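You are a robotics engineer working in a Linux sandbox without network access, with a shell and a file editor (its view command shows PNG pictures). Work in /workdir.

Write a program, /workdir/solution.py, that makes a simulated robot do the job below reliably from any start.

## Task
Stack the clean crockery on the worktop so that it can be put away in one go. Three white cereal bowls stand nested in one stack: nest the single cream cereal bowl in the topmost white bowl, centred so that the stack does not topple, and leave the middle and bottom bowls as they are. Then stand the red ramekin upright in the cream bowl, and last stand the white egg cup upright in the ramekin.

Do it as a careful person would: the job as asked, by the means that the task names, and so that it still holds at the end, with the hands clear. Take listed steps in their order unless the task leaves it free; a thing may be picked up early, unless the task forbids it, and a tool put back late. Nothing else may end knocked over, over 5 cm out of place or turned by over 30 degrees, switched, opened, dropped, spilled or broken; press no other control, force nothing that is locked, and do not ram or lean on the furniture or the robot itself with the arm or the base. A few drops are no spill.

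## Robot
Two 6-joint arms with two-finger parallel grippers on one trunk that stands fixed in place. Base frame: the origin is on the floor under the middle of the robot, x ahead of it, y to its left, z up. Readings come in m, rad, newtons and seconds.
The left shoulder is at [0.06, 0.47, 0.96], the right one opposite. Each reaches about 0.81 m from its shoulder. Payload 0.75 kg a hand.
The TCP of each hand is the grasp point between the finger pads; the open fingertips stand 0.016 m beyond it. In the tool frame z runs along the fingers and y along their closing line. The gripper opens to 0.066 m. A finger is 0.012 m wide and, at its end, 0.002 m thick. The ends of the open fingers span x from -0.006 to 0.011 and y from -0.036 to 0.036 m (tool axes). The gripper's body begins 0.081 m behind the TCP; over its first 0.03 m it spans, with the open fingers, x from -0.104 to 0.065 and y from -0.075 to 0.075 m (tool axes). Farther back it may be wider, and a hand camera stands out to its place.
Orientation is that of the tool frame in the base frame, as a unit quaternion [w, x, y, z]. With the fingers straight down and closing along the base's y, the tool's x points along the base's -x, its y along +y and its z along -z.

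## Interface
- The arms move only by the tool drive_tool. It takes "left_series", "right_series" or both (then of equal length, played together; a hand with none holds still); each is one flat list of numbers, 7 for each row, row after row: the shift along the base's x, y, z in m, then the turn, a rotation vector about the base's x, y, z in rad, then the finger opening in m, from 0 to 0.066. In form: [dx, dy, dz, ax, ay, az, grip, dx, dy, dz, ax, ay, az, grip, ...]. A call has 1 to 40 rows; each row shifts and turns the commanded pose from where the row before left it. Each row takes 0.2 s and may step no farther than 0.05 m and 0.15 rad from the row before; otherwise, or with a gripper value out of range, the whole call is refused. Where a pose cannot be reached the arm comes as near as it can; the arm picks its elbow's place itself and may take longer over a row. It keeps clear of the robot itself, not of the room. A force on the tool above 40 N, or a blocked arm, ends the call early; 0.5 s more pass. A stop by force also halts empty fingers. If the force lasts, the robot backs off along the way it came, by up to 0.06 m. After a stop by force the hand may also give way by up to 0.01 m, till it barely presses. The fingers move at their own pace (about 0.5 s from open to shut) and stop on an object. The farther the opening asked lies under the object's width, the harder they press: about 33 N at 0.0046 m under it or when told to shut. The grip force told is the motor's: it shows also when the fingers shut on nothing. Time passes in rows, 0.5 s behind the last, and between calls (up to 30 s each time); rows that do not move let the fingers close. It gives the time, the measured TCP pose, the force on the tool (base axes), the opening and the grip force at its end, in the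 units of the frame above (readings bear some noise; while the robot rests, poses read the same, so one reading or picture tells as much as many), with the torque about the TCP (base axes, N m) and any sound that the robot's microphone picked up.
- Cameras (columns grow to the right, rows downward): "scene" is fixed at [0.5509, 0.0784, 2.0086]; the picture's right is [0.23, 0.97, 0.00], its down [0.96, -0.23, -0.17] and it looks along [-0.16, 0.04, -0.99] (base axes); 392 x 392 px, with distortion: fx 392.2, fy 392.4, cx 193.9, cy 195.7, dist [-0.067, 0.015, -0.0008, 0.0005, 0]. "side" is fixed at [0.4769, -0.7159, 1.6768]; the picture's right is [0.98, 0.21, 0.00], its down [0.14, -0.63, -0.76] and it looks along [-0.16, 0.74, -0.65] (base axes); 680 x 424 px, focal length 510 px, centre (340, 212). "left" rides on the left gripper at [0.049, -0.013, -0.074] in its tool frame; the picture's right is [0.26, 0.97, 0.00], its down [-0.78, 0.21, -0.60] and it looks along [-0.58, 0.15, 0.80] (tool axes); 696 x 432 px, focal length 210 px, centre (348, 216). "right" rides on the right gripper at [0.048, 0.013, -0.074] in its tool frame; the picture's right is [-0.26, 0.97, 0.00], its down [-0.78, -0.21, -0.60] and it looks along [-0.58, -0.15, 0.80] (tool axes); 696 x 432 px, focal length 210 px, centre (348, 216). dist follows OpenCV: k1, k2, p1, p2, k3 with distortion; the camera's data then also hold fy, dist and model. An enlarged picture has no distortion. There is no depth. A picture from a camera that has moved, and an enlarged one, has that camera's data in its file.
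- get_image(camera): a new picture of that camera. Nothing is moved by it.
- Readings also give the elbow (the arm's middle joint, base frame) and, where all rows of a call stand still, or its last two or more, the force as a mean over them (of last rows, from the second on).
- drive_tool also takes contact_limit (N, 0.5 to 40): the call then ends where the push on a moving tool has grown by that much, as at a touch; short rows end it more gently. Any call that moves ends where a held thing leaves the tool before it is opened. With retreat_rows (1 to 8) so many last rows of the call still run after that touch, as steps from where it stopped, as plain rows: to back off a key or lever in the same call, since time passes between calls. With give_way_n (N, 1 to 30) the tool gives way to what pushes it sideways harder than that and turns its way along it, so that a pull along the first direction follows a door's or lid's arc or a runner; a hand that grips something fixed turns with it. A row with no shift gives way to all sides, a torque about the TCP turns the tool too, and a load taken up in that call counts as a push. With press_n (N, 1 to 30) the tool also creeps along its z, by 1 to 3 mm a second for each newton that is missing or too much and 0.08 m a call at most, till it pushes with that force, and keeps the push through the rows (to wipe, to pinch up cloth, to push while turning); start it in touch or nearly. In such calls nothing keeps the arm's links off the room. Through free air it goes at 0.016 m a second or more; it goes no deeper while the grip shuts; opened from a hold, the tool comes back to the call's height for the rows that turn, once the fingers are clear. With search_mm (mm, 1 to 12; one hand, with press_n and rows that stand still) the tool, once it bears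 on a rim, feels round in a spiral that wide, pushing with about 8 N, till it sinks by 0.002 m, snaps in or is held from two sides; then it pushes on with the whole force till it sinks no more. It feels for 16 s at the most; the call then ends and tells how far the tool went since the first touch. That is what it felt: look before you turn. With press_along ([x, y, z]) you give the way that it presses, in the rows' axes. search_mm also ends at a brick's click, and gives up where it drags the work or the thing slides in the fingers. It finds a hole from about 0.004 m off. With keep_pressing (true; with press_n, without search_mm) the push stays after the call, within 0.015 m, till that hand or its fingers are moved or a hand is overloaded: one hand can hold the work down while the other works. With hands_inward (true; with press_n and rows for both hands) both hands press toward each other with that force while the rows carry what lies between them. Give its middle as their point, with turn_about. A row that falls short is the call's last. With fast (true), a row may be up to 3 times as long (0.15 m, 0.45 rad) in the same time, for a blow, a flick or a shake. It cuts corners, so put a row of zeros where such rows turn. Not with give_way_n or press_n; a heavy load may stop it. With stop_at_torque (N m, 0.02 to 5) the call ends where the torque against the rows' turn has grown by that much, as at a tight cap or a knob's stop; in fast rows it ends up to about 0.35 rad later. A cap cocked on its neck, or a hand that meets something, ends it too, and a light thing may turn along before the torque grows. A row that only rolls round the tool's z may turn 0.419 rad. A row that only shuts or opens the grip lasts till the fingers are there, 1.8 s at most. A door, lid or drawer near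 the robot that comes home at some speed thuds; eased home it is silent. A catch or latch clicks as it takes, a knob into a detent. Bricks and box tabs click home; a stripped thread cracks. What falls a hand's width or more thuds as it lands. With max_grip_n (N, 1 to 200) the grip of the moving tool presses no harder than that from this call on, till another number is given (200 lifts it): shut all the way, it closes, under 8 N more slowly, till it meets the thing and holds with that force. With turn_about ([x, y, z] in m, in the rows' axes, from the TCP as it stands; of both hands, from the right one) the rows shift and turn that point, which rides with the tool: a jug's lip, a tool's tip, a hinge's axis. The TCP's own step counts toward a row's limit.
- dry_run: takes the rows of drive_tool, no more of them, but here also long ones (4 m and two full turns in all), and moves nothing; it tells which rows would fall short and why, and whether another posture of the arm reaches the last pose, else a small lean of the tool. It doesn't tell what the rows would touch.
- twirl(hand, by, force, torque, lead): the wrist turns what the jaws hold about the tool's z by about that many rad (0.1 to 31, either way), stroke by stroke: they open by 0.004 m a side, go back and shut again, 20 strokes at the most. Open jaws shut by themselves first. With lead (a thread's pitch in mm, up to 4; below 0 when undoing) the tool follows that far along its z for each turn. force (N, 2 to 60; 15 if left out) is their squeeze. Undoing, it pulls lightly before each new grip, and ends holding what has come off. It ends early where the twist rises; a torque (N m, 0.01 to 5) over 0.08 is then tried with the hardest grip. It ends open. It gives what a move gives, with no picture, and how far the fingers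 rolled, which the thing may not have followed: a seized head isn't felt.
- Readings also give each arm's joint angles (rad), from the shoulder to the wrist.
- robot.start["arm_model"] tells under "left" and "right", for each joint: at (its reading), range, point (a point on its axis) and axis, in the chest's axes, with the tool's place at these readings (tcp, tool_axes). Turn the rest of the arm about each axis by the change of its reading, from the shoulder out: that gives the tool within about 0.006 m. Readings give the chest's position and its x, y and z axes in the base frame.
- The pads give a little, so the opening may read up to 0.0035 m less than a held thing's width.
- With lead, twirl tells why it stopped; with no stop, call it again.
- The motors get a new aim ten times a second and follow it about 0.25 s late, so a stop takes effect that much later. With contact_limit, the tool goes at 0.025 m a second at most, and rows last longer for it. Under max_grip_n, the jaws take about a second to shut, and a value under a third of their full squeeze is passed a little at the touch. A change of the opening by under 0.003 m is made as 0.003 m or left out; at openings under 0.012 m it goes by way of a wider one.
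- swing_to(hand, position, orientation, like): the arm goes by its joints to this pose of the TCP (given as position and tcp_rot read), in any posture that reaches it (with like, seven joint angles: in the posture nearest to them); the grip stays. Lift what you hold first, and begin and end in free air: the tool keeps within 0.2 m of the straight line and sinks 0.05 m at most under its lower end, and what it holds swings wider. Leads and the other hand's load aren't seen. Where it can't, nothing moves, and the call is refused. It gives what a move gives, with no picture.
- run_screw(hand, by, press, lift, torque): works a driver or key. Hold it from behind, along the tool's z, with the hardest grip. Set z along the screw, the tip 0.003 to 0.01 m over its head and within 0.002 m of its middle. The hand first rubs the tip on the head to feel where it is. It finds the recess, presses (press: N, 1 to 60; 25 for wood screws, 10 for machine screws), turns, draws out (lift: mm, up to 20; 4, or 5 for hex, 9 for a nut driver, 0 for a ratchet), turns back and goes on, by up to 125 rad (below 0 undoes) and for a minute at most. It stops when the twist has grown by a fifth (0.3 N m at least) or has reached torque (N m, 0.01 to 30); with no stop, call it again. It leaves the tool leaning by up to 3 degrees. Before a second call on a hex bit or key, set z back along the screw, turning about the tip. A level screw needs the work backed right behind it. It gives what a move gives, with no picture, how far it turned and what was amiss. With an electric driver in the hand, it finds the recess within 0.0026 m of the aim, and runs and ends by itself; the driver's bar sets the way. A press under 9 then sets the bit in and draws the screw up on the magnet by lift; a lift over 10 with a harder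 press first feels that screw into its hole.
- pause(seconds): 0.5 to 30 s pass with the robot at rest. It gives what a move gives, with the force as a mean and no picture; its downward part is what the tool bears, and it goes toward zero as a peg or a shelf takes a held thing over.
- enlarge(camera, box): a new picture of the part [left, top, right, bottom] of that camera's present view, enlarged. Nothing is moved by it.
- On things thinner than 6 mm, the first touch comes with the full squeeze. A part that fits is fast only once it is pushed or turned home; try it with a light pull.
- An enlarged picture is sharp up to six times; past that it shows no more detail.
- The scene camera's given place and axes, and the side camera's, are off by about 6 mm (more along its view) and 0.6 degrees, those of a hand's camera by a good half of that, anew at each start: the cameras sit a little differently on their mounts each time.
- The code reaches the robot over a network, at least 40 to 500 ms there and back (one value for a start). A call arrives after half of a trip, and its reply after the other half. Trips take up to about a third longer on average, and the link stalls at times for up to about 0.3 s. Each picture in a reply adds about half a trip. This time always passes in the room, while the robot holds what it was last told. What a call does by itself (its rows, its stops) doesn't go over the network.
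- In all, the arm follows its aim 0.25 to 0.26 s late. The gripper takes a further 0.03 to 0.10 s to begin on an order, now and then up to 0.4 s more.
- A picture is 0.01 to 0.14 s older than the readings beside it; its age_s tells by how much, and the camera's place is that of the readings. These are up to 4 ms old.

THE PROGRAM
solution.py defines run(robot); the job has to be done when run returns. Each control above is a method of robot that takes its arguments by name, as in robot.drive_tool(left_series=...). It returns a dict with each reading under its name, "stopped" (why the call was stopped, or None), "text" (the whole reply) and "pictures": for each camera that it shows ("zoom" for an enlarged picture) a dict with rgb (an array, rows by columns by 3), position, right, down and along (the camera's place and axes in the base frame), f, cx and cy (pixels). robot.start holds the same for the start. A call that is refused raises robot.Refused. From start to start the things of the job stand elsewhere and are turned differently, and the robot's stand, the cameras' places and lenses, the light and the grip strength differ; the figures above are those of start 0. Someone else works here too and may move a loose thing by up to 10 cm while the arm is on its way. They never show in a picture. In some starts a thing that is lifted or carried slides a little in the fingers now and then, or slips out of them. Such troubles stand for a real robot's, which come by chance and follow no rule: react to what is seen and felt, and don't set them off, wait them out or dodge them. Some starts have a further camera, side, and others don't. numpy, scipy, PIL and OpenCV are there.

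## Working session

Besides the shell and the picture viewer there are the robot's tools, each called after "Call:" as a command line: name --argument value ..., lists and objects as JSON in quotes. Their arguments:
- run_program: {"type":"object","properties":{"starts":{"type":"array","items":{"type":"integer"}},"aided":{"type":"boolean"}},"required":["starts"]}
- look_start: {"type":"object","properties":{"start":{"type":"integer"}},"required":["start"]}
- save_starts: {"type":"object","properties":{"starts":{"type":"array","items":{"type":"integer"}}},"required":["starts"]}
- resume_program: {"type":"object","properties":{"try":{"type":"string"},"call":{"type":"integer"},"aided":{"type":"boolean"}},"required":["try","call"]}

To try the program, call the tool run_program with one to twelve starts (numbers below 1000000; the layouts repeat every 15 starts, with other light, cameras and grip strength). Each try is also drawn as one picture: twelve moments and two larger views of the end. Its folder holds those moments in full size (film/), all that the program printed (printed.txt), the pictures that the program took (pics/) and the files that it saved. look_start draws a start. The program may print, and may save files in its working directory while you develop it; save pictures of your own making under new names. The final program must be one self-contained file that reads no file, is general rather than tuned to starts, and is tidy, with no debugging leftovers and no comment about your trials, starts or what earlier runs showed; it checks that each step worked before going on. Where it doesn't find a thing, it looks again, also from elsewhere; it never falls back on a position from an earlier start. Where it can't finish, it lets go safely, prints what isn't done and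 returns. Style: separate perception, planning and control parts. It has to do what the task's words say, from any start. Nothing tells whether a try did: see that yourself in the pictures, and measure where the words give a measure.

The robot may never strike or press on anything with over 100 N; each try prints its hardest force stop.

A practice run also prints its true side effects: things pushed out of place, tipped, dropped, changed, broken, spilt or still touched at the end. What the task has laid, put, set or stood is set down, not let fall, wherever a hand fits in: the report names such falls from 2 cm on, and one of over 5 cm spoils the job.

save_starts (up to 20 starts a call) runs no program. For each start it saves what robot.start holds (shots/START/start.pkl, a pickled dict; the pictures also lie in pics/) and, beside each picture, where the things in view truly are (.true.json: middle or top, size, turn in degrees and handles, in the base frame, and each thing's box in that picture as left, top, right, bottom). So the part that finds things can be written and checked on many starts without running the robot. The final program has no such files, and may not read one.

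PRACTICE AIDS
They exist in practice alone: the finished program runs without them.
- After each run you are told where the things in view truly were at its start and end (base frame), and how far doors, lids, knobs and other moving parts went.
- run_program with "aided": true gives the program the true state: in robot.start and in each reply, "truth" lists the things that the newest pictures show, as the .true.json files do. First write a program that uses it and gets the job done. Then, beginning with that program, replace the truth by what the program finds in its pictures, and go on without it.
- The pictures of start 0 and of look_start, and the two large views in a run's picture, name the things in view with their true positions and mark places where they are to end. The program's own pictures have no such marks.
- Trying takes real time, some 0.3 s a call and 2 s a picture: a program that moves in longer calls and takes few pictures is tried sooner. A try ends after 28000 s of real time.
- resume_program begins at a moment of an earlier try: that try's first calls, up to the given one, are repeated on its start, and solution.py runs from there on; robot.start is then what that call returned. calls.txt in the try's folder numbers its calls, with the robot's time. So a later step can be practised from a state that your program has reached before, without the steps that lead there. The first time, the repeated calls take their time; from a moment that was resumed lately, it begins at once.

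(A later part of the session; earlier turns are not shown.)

```bash
cd /workdir; ./mk.sh; cat src/e_plan.py
```

```text
# ---------------------------------------------------------------- planning

NEAR, HOVER = 0.04, 0.085
YAWS = spins(2, np.radians(np.arange(0, 360, 10)))
LEAST_ROOM, AMPLE_ROOM = 0.017, 0.035
LIFTS = np.array([0.0, 0.004, 0.008])
RELAY_COST = 1.5
SKIP = 0.08
CLEAR_SIGHT = 0.2
FLATTEST = np.radians(58)
SLANTS = np.radians([0, 20, -20, 40, -40])


@dataclass(frozen=True)
class Grasp:
    """The tool's pose in a thing's frame, and the way by which the fingers come and go."""
    tool: Pose
    way: np.ndarray
    opening: float
    release: float
    droop: np.ndarray
    cost: float

    def turned(self, R):
        return replace(self, tool=Pose(np.zeros(3), R) @ self.tool, way=R @ self.way, droop=R @ self.droop)

    def at(self, thing, distance=0.0):
        """The tool's pose on a thing, drawn back by a distance: first along the way, then upward."""
        along = min(distance, NEAR)
        return (thing @ self.tool.shifted(along * self.way)).shifted((distance - along) * UP)

    def loaded(self, tool):
        """A pose of the tool in the thing's frame, as it will be once the thing hangs in the fingers."""
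        return nudged(tool, np.r_[0, 0, 0, -self.droop], tool.outward(FINGER_TIP))


def tool_at(tip, closing, pointing):
    R = np.column_stack([np.cross(closing, pointing), closing, pointing])
    return Pose(tip - R @ FINGER_TIP, R)


def rim_grasps(shape, depths, droop):
    """Pinches of the wall, with the fingers skewed along it as far as its curve leaves them room.
    depths gives a cost for each depth: deep ones hold best."""
    top = np.argmax(shape.line[:, 1])

    def mid_wall(height):
        faces = (shape.line[:top], shape.line[:top:-1])
        return np.array([np.mean([np.interp(height, f[:, 1], f[:, 0]) for f in faces]), 0, height])

    along = np.array([0.0, 1.0, 0.0])
    for depth, sign, skew in itertools.product(depths, (1, -1), np.radians(np.arange(-50, 51, 10))):
        tip = mid_wall(shape.height - depth)
        way = unit(mid_wall(shape.height - 0.004) - tip)
        tool = tool_at(tip + 0.3 * depth * np.tan(skew) * along, sign * np.cross(along, way),
                       np.sin(skew) * along - np.cos(skew) * way)
        rooms = {opening: shape.distance(tool.outward(hand_skin(opening))).min() for opening in (0.034, 0.018)}
        cost = 3 * skew ** 2 + depths[depth] + 300 * max(0.012 - rooms[0.034], 0)
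        for opening, extra in ((0.034, 0), (0.018, 2)):
            if rooms[opening] > 0.004:
                yield Grasp(tool, way, opening, 0.014, -droop * along, cost + extra)


def cup_grasps(shape, depth):
    """Grasps across the cup, with the fingers leaning by various angles. The flattest are for a cup that lies."""
    for lean in np.radians(np.arange(-90, 91, 5)):
        pointing = np.array([np.sin(lean), 0, -np.cos(lean)])
        tip = np.array([0.006 * np.sin(lean), 0, shape.height - depth * max(0.4 + 0.6 * np.cos(lean), 0.74)])
        way = UP if abs(lean) < FLATTEST else -pointing
        yield Grasp(tool_at(tip, np.array([0.0, 1.0, 0.0]), pointing), way, OPEN, 0.064, np.zeros(3), 1.2 * lean ** 2)


def wheel_grasps(shape, depth):
    """Grasps of a thing that lies on its side, between its foot and its rim."""
    for closing in (UP, -UP):
        pointing = np.array([-1.0, 0.0, 0.0])
        tool = tool_at(np.array([shape.radius - depth, 0, shape.height / 2]), closing, pointing)
        yield Grasp(tool, -pointing, OPEN, 0.064, np.zeros(3), 1.0)


GRASPS = {
    BOWL: [*rim_grasps(SHAPES[BOWL], {0.021: 0.0, 0.018: 0.8, 0.015: 4.0}, np.radians(4.5))],
    RAMEKIN: [*rim_grasps(SHAPES[RAMEKIN], {0.026: 0.0, 0.022: 0.7, 0.018: 1.8, 0.015: 4.0}, np.radians(-2)),
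              *wheel_grasps(SHAPES[RAMEKIN], 0.026)],
    EGG_CUP: [*cup_grasps(SHAPES[EGG_CUP], 0.022)],
}


def grip_depth(name, tool):
    """How far below a thing's rim the fingertips are, for a pose of the tool in its frame."""
    return SHAPES[name].height - tool.outward(FINGER_TIP)[2]


def clearance(points, things):
    """Distance of each point from the worktop and the things."""
    room = points[..., 2] - WORKTOP
    for name, pose in things.items():
        room = np.minimum(room, SHAPES[name].distance(pose.inward(points)))
    return room


def crowding(room, least, ample):
    """0 with ample room, rising to 4 with the least that will do, infinite below that."""
    share = np.min((room - least) / (ample - least), axis=-1)
    return np.where(share >= 0, 4 * np.maximum(1 - share, 0) ** 2, np.inf)


@functools.cache
def sight_costs(arm, name):
    """For each grasp, how poorly the hand's camera sees the held thing, and the pile under it."""
    shape, view, under = SHAPES[name], arm.field_of_view, ORDER[:ORDER.index(name)][::-1][:2]
    depths = 0.05 + np.cumsum([SEAT_HEIGHT[n] for n in under])
    poses = {name: Pose(np.zeros(3)), **{n: Pose(-depth * UP) for n, depth in zip(under, depths)}}
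    costs = []
    for grasp in GRASPS[name]:
        camera = grasp.loaded(grasp.tool) @ arm.mount
        edges = np.concatenate([poses[n].outward(outline_of(n, camera, poses, 0.008).points) for n in under])
        rim, pile = (view.shows(view.pixels(camera.inward(points)))
                     for points in (circle(shape.radius, shape.height, 72), edges))
        steepness = np.arcsin(unit(camera.p - shape.height * UP)[2]) / np.radians(35)
        flat, partial, hidden = np.maximum(1 - np.array([steepness, rim.mean() / 0.5, pile.sum() / 28]), 0)
        costs.append((1350 * shape.radius ** 2 * (flat ** 2 + 1.5 * partial), 12 * hidden ** 2))
    return np.array(costs)


def round_about(thing, tool):
    """Positions and orientations of the tool at each yaw about a thing's axis."""
    return thing.outward(YAWS @ tool.p), thing.R @ YAWS @ tool.R


def reach_costs(arm, p, R, lifts):
    """The strain of tool poses and of these lifts from them, with the lean that each needs against the lean allowed."""
    flatness = np.arccos(np.clip(-R[:, 2, 2], -1, 1)) / FLATTEST
    cost = np.where(flatness < 1, 4 * flatness ** 10, np.inf)
    p, R = arm.as_read_many(p, R)
    for weight, lift, allowed in [(1.0, 0.0, 0.025)] + [(0.3, *entry) for entry in lifts]:
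        lean = arm.kinematics.lean_needed(p + lift, R)
        excess = np.linalg.norm(lean, axis=1) / allowed
        cost += weight * arm.kinematics.strain(p + lift, turn(lean) @ R) + np.where(excess < 5, excess ** 2, np.inf)
    return cost


def roll_at(arm, p, R):
    return arm.kinematics.angles(p, R)[..., 5]


def pick_costs(arm, name, grasp, things):
    """The cost of taking a thing by a grasp at each yaw. What lies behind the things is not known to be clear.
    An arm that has tried the thing before has evidently failed, and is likely to fail again in the same pose."""
    thing, others = things[name], {n: pose for n, pose in things.items() if n != name}
    p, R = round_about(thing, grasp.tool)
    back = NEAR * (YAWS @ grasp.way) @ thing.R.T
    cost = reach_costs(arm, p, R, [(back, 0.1), (back + (HOVER - NEAR) * UP, 0.4)])
    cost += 0.05 * np.abs(roll_at(arm, p, R) - roll_at(arm, arm.read.p, arm.read.R))
    for pose in arm.tried[name]:
        same = (np.linalg.norm(p - pose.p, axis=1) < 0.025) & (np.sum(R * pose.R, axis=(1, 2)) > 2.85)
        cost += np.where(same, 1.3, 0.3)
    able = np.isfinite(cost)
    if able.any():
        skin = hand_skin(grasp.opening)[::2]
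        points = p[able, None] + skin @ np.swapaxes(R[able], 1, 2)
        behind = np.maximum(thing.p[0] + SHAPES[name].radius + 0.03 - points[..., 0], points[..., 2] - WORKTOP - 0.1)
        room = np.minimum(clearance(points, others), np.maximum(behind, 0.012))
        rear = np.minimum(FINGER_TIP[2] - skin[:, 2], 0.1)
        cost[able] += crowding(room, 0.002 + 0.08 * rear, 0.015 + 0.2 * rear)
    return cost


def place_costs(arm, tool, release, seat, others):
    """The cost of letting a thing go over a seat at each lift and yaw. The tool's pose is in the thing's frame."""
    p, R = round_about(seat, tool)
    cost = np.add.outer(350 * LIFTS, reach_costs(arm, p, R, [(NEAR * UP, 0.15), (HOVER * UP, 0.3)]))
    able = np.isfinite(cost[0])
    if able.any():
        skin = hand_skin(release)
        rear = FINGER_TIP[2] - skin[:, 2]
        points = p[able, None] + skin @ np.swapaxes(R[able], 1, 2) + LIFTS[:, None, None, None] * UP
        cost[:, able] += crowding(clearance(points, others), 0.04 * rear, 0.005 + 0.1 * rear)
    return cost


@dataclass(frozen=True)
class Plan:
    cost: float
    arm: object = None
    grasp: Grasp = None
    seat: Pose = None


def on_worktop(seat):
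    return seat.p[2] < WORKTOP + 0.06


def plan_transfer(arms, name, things, seat):
    """The cheapest arm and grasp to take a thing from where it is and set it on a seat."""
    others = {n: pose for n, pose in things.items() if n != name}
    weights = [0.5, 0.0] if on_worktop(seat) else [1.0, 1.0]
    options = [(grasp.cost + sight @ weights, arm, grasp)
               for arm in arms for grasp, sight in zip(GRASPS[name], sight_costs(arm, name))]
    best = Plan(np.inf)
    for cost, arm, grasp in sorted(options, key=lambda option: option[0]):
        if cost >= best.cost:
            break
        picking = pick_costs(arm, name, grasp, things)
        if cost + picking.min() >= best.cost:
            continue
        placing = place_costs(arm, grasp.loaded(grasp.tool), grasp.release, seat, others).min(0)
        first, last = (roll_at(arm, *round_about(pose, grasp.tool)) for pose in (things[name], seat))
        total = cost + picking + np.min(placing + 0.1 * np.abs(first[:, None] - last), axis=1)
        if total.min() < best.cost:
            best = Plan(total.min(), arm, grasp.turned(YAWS[np.argmin(total)]), seat)
    return best


def edge_cost(name, spot, things):
    """The cost of standing a thing near the worktop's front edge, which may lie right before the foremost thing."""
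    front = min(pose.p[0] - SHAPES[n].radius for n, pose in things.items())
    return 25 * max(front + SHAPES[name].radius + 0.06 - spot.p[0], 0)


def plan_step(arms, name, things, seat, spots):
    """The transfer of a thing to its seat, or first to a spot on the worktop from which that is much easier."""
    best = plan_transfer(arms, name, things, seat)
    least = best.cost - RELAY_COST
    for spot in spots if least > 2 else []:
        onward = edge_cost(name, spot, things) + plan_transfer(arms, name, {**things, name: spot}, seat).cost
        first = plan_transfer(arms, name, things, spot) if onward < least else Plan(np.inf)
        if first.cost + onward < least:
            best, least = first, first.cost + onward
    return best


def plan_righting(arms, name, things, spots):
    """The transfer that stands a toppled thing up on the worktop, or first lays it down facing a better way."""
    if not spots:
        return Plan(np.inf)
    seat = min(spots[:4], key=lambda spot: plan_transfer(arms, name, things, spot).cost)
    laid = [stance.shifted(spot.p * [1, 1, 0]) for spot in spots[:2] for stance in tilted_stances(name, LYING, 45)]
    return plan_step(arms, name, things, seat, laid)


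def plan_placing(arm, seats, others):
    """The pose in which a held thing is best let go: over one of the seats, and as low as the fingers fit."""
    tool, best, least = arm.grip.inverse(), None, np.inf
    for seat in seats:
        costs = (place_costs(arm, tool, arm.grasp.release, seat, others) + edge_cost(arm.held, seat, others)
                 + 15 * np.linalg.norm(seat.p - (arm.pose @ arm.grip).p)
                 + 0.5 * np.abs(roll_at(arm, *round_about(seat, tool)) - roll_at(arm, arm.read.p, arm.read.R)))
        if costs.min() < least:
            lift, yaw = np.unravel_index(np.argmin(costs), costs.shape)
            place = Pose(seat.p, seat.R @ YAWS[yaw])
            lean = angle_between((arm.as_true(arm.as_read(place @ tool)) @ arm.grip).axis, place.axis)
            best, least = place.shifted((LIFTS[lift] + lean * SHAPES[arm.held].radius) * UP), costs.min()
    return best


def plan_look(arms, point, distance, slants):
    """An arm and a pose in which its camera sees a point past the fingers, from that far, at one of those slants."""
    options = []
    for arm, slant in itertools.product(arms, slants):
        sight = arm.mount.p + distance * spins(1, -CLEAR_SIGHT) @ UP
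        R = spins(1, np.pi + CLEAR_SIGHT + slant)
        p, R = round_about(Pose(point), Pose(-R @ sight, R))
        costs = reach_costs(arm, p, R, []) + abs(slant) + 0.5 * np.abs(roll_at(arm, p, R))
        options.append((costs.min(), arm, Pose(p[np.argmin(costs)], R[np.argmin(costs)])))
    cost, arm, pose = min(options, key=lambda option: option[0])
    return (arm, pose) if cost < np.inf else None


def straight_path(start, goal):
    return [start.towards(goal, share) for share in np.linspace(0, 1, 5)]


def path_by(arm, goal, course):
    """The arm's readings on the way to a goal, by a course of (share of the way, height). The wrist turns evenly."""
    start, kinematics = arm.read, arm.kinematics
    first, last = kinematics.angles_at(start), kinematics.angles_at(goal)
    corners, path = [(0.0, start.p[2])] + course + [(1.0, goal.p[2])], [start]
    for a, b in zip(corners, corners[1:]):
        for share, height in np.linspace(a, b, 2 + int(30 * (b[0] - a[0]) + 100 * abs(b[1] - a[1])))[1:]:
            place = np.r_[(start.p + share * (goal.p - start.p))[:2], height]
            path.append(kinematics.within_reach(Pose(place, kinematics.pose(first + share * (last - first)).R)))
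    return path


def room_along(arm, path, things):
    """How far the hand and what it holds are from everything else, at each pose of a path."""
    skin = hand_skin(max(arm.gap, arm.opening))[::3]
    if arm.held:
        skin = np.r_[skin, arm.grip.outward(SHAPES[arm.held].skin(0.02))]
    others = {n: pose for n, pose in things.items() if n != arm.held}
    return clearance(np.array([arm.as_true(pose).outward(skin) for pose in path]), others).min(1)


def can_stay_low(arm, goal, things):
    """Whether the direct path to a goal is about level, and no tighter than it may be or than its start is."""
    room = room_along(arm, path_by(arm, goal, []), things)
    return abs(goal.p[2] - arm.read.p[2]) < NEAR and room.min() > min(LEAST_ROOM, room[0] - 0.003)


def plan_route(arm, goal, things, level):
    """A path to a goal (as the arm reads it). It crosses with ample room at the level or above;
    without a level it stays as low as it can."""
    if level is None and can_stay_low(arm, goal, things):
        return path_by(arm, goal, [])
    top = max(arm.read.p[2], goal.p[2], level or 0)
    courses = [[(0.0, height), (1.0, height)] for height in top + np.array([0, 0.025, 0.05, 0.09, 0.14])]
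    if level is None:
        ramps = [[(share if goal.p[2] > arm.read.p[2] else 1 - share, top)] for share in (0.8, 0.6, 0.4, 0.2)]
        courses = [[]] + ramps + courses
    best, least = None, np.inf
    for course in courses:
        path = path_by(arm, goal, course)
        room = room_along(arm, path, things)
        gone = np.r_[0, np.cumsum([np.linalg.norm(b.p - a.p) for a, b in zip(path, path[1:])])]
        need = np.minimum(AMPLE_ROOM, np.minimum(room[0] + 0.2 * gone, room[-1] + 0.2 * (gone[-1] - gone)))
        lack = np.max(need - room)
        if lack < least - 0.002:
            best, least = path, lack
        if lack < 0.006:
            break
    return best


def plan_low_carry(arm, place, others, area):
    """The pose to which a held thing is carried low before it is raised to its place: over free worktop, away from
    the edges, with more room on the side where it is held, toward which it would swing and skip if it fell."""
    name, tool, start = arm.held, arm.grip.inverse(), (arm.pose @ arm.grip).p
    skips = SKIP * (YAWS @ tool.outward(FINGER_TIP))[:, :2] / SHAPES[name].radius
    rolls = [roll_at(arm, pose.p, pose.R) for pose in (arm.pose, place @ tool)]
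    low, high = area[:, 0] + [0.07, 0.04], area[:, 1]
    options = []
    for x, y in itertools.product(np.arange(-6, 7) * 0.03, repeat=2):
        spot = Pose(np.array([start[0] + x, start[1] + y, WORKTOP + NEAR]))
        room = room_between(name, np.linspace(start, spot.p, 8), others)
        if room.min() < min(0.025, room[0] - 0.002) or spot.p[0] > max(start[0], high[0] - SHAPES[name].radius):
            continue
        falls = spot.p[:2] + np.multiply.outer([0, 1], skips)
        astray = (np.linalg.norm(falls - np.clip(falls, low, high), axis=-1)
                  + np.maximum(-room_between(name, falls, others), 0) / 2)
        turns = np.abs(np.subtract.outer(rolls, roll_at(arm, *round_about(spot, tool)))).T
        costs = 60 * astray.max(0) + 4 * (np.hypot(x, y) + np.linalg.norm(place.p - spot.p)) + turns @ [0.3, 0.45]
        options.append((costs, spot))
    best, least = None, np.inf
    for costs, spot in sorted(options, key=lambda option: option[0].min()):
        if costs.min() >= least:
            break
        costs = costs + place_costs(arm, tool, arm.gap, spot, others)[0]
        for yaw in np.argsort(costs)[:6]:
            pose = Pose(spot.p, YAWS[yaw])
            if costs[yaw] < least and can_stay_low(arm, arm.as_read(pose @ tool), others):
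                best, least = pose, costs[yaw]
    return best


def paced(path, step, swing):
    """The poses of a path row by row, easing in and out, with at most that step (m) and swing (rad) a row."""
    spans = [max(np.linalg.norm(b.p - a.p) / step, np.linalg.norm(turn_vector(b.R @ a.R.T)) / swing, 1e-6)
             for a, b in zip(path, path[1:])]
    gone = np.r_[0, np.cumsum(spans)]
    count = int(np.ceil(gone[-1])) + (2 if gone[-1] > 1.5 else 0)
    speeds = np.minimum(np.minimum(np.arange(1, count + 1), np.arange(count, 0, -1)), 2.5)
    while gone[-1] * speeds.max() / speeds.sum() > 1.05:
        speeds = np.insert(speeds, len(speeds) // 2, 2.5)
    places = np.interp(np.cumsum(speeds) / speeds.sum() * gone[-1], gone, np.arange(len(path)))
    index = np.minimum(places.astype(int), len(path) - 2)
    return [path[0]] + [path[i].towards(path[i + 1], place - i) for i, place in zip(index, places)]
```

```bash
cd /workdir; cat src/f_arm.py; cat dev/t26.py; cat dev/rp.py; cat dev/lib.py | head -60
```

```text
# ---------------------------------------------------------------- control: one arm

class Setback(Exception):
    """A step did not work out."""
    weight = 1


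class Blocked(Setback):
    """The hand is held up."""


class Overload(Setback):
    """The robot has stopped a move because of its force."""
    weight = 3


class Arm:
    """An arm: its readings, what its camera has shown of their error, what it holds, and its moves."""
    BRISK, CAREFUL, SLOW = (0.04, 0.13), (0.022, 0.09), (0.007, 0.04)
    SLACK = np.radians([0.08, 0.8, 0.3, 0.05, 0.12, 0.03])
    NEGLIGIBLE = np.radians([0.05, 0.12, 0.2, 0.3, 0.3, 0.4])
    SAG = 0.07
    STUCK = 0.016

    def __init__(self, robot, side):
        self.robot, self.side, self.kinematics = robot, side, Kinematics(side)
        self.note(robot.start)
        self.opening, self.command, self.last_sense, self.undone = OPEN, self.read, np.zeros(6), np.zeros(3)
        self.free_lead, self.interrupted = self.lead(), False
        self.field_of_view = View(robot.start["pictures"][side])
        self.given_mount = self.mount = self.read.inverse() @ self.field_of_view.pose
        self.field_of_view.hide_fingers(self.mount, 0.004)
        self.offset, self.twist, self.checked_at = np.zeros(3), np.eye(3), None
        self.held, self.grip, self.grasp, self.way_out = None, None, None, None
        self.tried = {name: [] for name in ORDER}

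    def note(self, reply):
        w, x, y, z = reply[self.side + "_tcp_rot"]
        self.read = Pose(np.array(reply[self.side + "_position"], float), Rotation.from_quat([x, y, z, w]).as_matrix())
        self.gap = reply[self.side + "_finger_gap"]

    def heading(self, p):
        ray = p - self.kinematics.shoulder
        return spins(2, np.arctan2(ray[..., 1], ray[..., 0]))

    def error_turn(self, p):
        """The hand's turn against its reading. It swings round the shoulder with the arm."""
        return self.heading(p) @ self.twist @ np.swapaxes(self.heading(p), -1, -2)

    def as_true(self, read):
        return Pose(read.p + self.offset, self.error_turn(read.p) @ read.R)

    def as_read_many(self, p, R):
        return p - self.offset, np.swapaxes(self.error_turn(p), -1, -2) @ R

    def as_read(self, pose):
        """The reading at a pose. Where the arm is too short, the tool leans about the foot of what it holds."""
        lever = self.grip.p if self.held else np.zeros(3)
        return self.kinematics.within_reach(Pose(*self.as_read_many(pose.p, pose.R)), lever)

    @property
    def pose(self):
        return self.as_true(self.read)

    def correct(self, tool):
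        """Takes over the pose of the tool as a picture showed it."""
        self.offset = tool.p - self.read.p
        self.twist = self.heading(self.read.p).T @ tool.R @ self.read.R.T @ self.heading(self.read.p)
        self.checked_at = self.read

    def doubt(self):
        """How far the tool may have strayed from its corrected reading since the last picture."""
        if self.checked_at is None:
            return doubt(0.015, 4.0, 0.005)
        gone = np.linalg.norm(self.read.p - self.checked_at.p)
        turned = np.linalg.norm(turn_vector(self.read.R @ self.checked_at.R.T))
        return doubt(0.0015 + 0.06 * gone + 0.003 * turned, min(0.4 + 2 * gone + 0.4 * turned, 1.5),
                     min(0.001 + 0.015 * gone + 0.002 * turned, 0.005))

    def picture(self):
        view = View(self.robot.get_image(camera=self.side)["pictures"][self.side])
        self.read = view.pose @ self.given_mount.inverse()
        return view

    def look(self):
        view = self.picture()
        view.hide_fingers(self.mount, self.gap)
        return view

    def calibrate(self):
        """Finds where the camera sits on the hand, from the fingers in its picture; if need be at other gaps too."""
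        shots = [(View(self.robot.start["pictures"][self.side]), self.gap)]
        self.mount, match = calibrate_mount(shots, self.given_mount)
        for opening in (0.04, 0.02):
            if match < 0.8:
                self.set_fingers(opening)
                shots.append((self.picture(), self.gap))
                self.mount, match = calibrate_mount(shots, self.given_mount)

    def drive(self, commands):
        """Leads the commanded pose through these poses."""
        rows = []
        for command in commands:
            change = change_between(command, self.command, np.zeros(3))
            parts = int(max(np.linalg.norm(change[:3]) / 0.049, np.linalg.norm(change[3:]) / 0.148)) + 1
            rows += [[*change / parts, self.opening]] * parts
            self.command = command
        for first in range(0, len(rows), 40):
            reply = self.robot.drive_tool(**{self.side + "_series": np.ravel(rows[first:first + 40]).tolist()})
            self.note(reply)
            trouble = reply["stopped"] or next((key for key in reply if "out of reach" in key), None)
            if trouble:
                self.command, self.undone, self.interrupted = self.read, np.zeros(3), True
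            if reply["stopped"] or (trouble and first + 40 < len(rows)):
                raise (Overload if "force" in trouble else Setback)(f"{self.side} arm: {trouble}")

    def sag(self, angles):
        """How far the joints yield to the arm's weight."""
        upper = self.kinematics.UPPER_ARM * np.sin(angles[1])
        fore = self.kinematics.FOREARM * np.sin(angles[1] + angles[2])
        return self.SAG * np.array([0, upper + fore, fore, 0, 0, 0])

    def lead(self):
        """How far the command is ahead of the joints, beyond what their sag and slack account for."""
        commanded, reached = (self.kinematics.angles_at(pose) for pose in (self.command, self.read))
        return commanded - reached + self.sag(reached) - self.last_sense * self.SLACK

    def follow(self, path, pace):
        """Follows a path from the present reading, allowing for the sag and for the slack of joints that reverse.
        A stop sets the command back to the reading; then the lead of the last free move is restored."""
        angles = [self.kinematics.angles_at(pose) for pose in paced(path, *pace)]
        lead, self.interrupted = self.free_lead if self.interrupted else self.lead(), False
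        if not self.undone.any():
            self.free_lead = lead
        reached, commands = angles[0], []
        for present, coming in zip(angles, angles[1:] + angles[-1:]):
            turning = np.abs(coming - reached) > self.NEGLIGIBLE
            self.last_sense = np.where(turning, np.sign(coming - reached), self.last_sense)
            commands.append(self.kinematics.pose(present + lead + self.last_sense * self.SLACK - self.sag(present)))
            reached = np.where(turning, coming, reached)
        self.drive(commands + commands[-1:])
        stayed = np.linalg.norm(self.read.p - path[0].p) < 0.005
        self.undone = self.undone + path[-1].p - self.read.p if stayed else np.zeros(3)
        if np.linalg.norm(self.undone) > self.STUCK:
            self.ease_off()
            raise Blocked(f"the {self.side} hand is held up")

    def ease_off(self):
        """Takes back what has been commanded since the hand last moved, so that it presses on nothing."""
        undone, self.undone = self.undone, np.zeros(3)
        if np.linalg.norm(undone) > 0.005:
            self.drive([self.command.shifted(-undone)])

    def settle(self, target, tolerance):
        """Makes up for what the soft joints leave undone of a move."""
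        for _ in range(4):
            error = change_between(target, self.read, np.zeros(3))
            if np.linalg.norm(error[:3]) < tolerance and np.linalg.norm(error[3:]) < 0.012 + 6 * tolerance:
                break
            self.follow(straight_path(self.read, target), self.SLOW)

    def move(self, goal, pace, tolerance):
        target = self.as_read(goal)
        self.follow(straight_path(self.read, target), pace)
        self.settle(target, tolerance)

    def travel(self, goal, things, level=None):
        """Goes to a pose by a way clear of the things."""
        target = self.as_read(goal)
        self.follow(plan_route(self, target, things, level), self.CAREFUL if self.held else self.BRISK)
        self.settle(target, 0.008)

    def set_fingers(self, opening):
        self.opening = opening
        self.drive([self.command] * 3)

    def has_hold(self):
        return self.held is not None and self.gap > 0.001

    def let_go(self):
        """Opens the fingers a little, and draws them back by the way they came."""
        self.ease_off()
        if self.opening < self.grasp.release:
            self.set_fingers(np.clip(self.gap + 0.009, self.grasp.release, OPEN))
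        way, self.held, self.way_out = self.way_out, None, None
        self.move(self.pose.shifted(NEAR * self.pose.R @ way), self.SLOW, 0.01)


from rp import *
import os
for d in sorted(sum((glob.glob('/workdir/runs/'+p+'_*') for p in sys.argv[1:]),[])):
    if not os.path.exists(d+'/log.pkl'): continue
    L=pickle.load(open(d+'/log.pkl','rb')); T={}
    for n,k,r in L:
        for t in r.get('truth',[]) if r.get('pictures') else []:
            if 'foot_top_z' in t and t['name'] in ('cereal bowl','ramekin','egg cup') and t['centre'][2]>1.005: T[t['name']]=t
            if t['name']=='cereal bowl' and 'top' in t: S=np.array(t['top'][:2])
    print(d.split('/')[-1],' '.join(f"{n[:3]} {np.linalg.norm(np.array(t['centre'][:2])-S)*1e3:.0f}mm/{t['tilt']}°" for n,t in T.items()),end=' | ')
from lib import *
class FA(Arm):
    def __init__(s,st):
        s.kinematics=Kinematics(st['side'])
        for k,v in st.items(): setattr(s,k,Pose(*v) if isinstance(v,tuple) else v)
def load(d):
    C,M=pickle.load(open(d+'/cases.pkl','rb')); L=pickle.load(open(d+'/log.pkl','rb')); return C,L
def view_of(L,call,arm=None):
    p=dict(next(iter(L[call][2]['pictures'].values()))); p['rgb']=cv2.imdecode(p['rgb'],1); v=View(p)
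    if arm: v.hide_fingers(arm.mount,arm.gap)
    return v
def truth(L,call,name):
    for t in L[call][2].get('truth',[]):
        if 'foot_top_z' in t and t['name']=={BOWL:'cereal bowl'}.get(name,name): return t
def world(things,pile):
    W=World(); W.things={n:Pose(*v) for n,v in things.items()}; W.pile=pile; return W
import sys,pickle,glob,time,json
sys.path.insert(0,'/workdir/dev')
from mont import mont
exec(''.join(open(f).read() for f in sorted(glob.glob('/workdir/src/*.py'))))
np.set_printoptions(precision=1,suppress=True,linewidth=200)
def read_pose(r,h):
    q=r[h+'_tcp_rot']; return Pose(np.array(r[h+'_position']), Rotation.from_quat([q[1],q[2],q[3],q[0]]).as_matrix())
def truth_poses(things):
    T={}
    for t in things:
        if t['name']=='cereal bowl' and 'top' in t: T[STACK]=Pose(np.array(t['top'][:2]+[0.91]))
        elif 'foot_top_z' in t:
            n={'cereal bowl':BOWL}.get(t['name'],t['name'])
            if n in SHAPES and n not in T: T[n]=Pose(np.array(t['centre'][:2]+[t['foot_top_z'][0]]))
    return T
def draw(F,poses,names,s=1,text=''):
    v=np.clip(F.view.rgb[:,:,::-1],0,255).astype(np.uint8).copy()
    cs,_=cv2.findContours(F.view.hidden,cv2.RETR_LIST,cv2.CHAIN_APPROX_NONE); cv2.drawContours(v,cs,-1,(255,128,0),1)
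    v=cv2.resize(v,None,fx=s,fy=s,interpolation=cv2.INTER_CUBIC)
    for n in names:
        o=F.outline(poses,n,6.0); u=F.view.pixels(F.in_camera(poses,n).outward(o.points)); k=F.view.shows(u)
        for p,kk in zip(u[k],o.kinds[k]): cv2.circle(v,tuple(((p+.5)*s*16-8).astype(int)),16,[(0,255,0),(255,255,0),(255,0,255),(0,128,255)][kk],-1,cv2.LINE_AA,4)
    cv2.putText(v,text,(5,20),0,0.6,(0,255,255),2)
    return v
```

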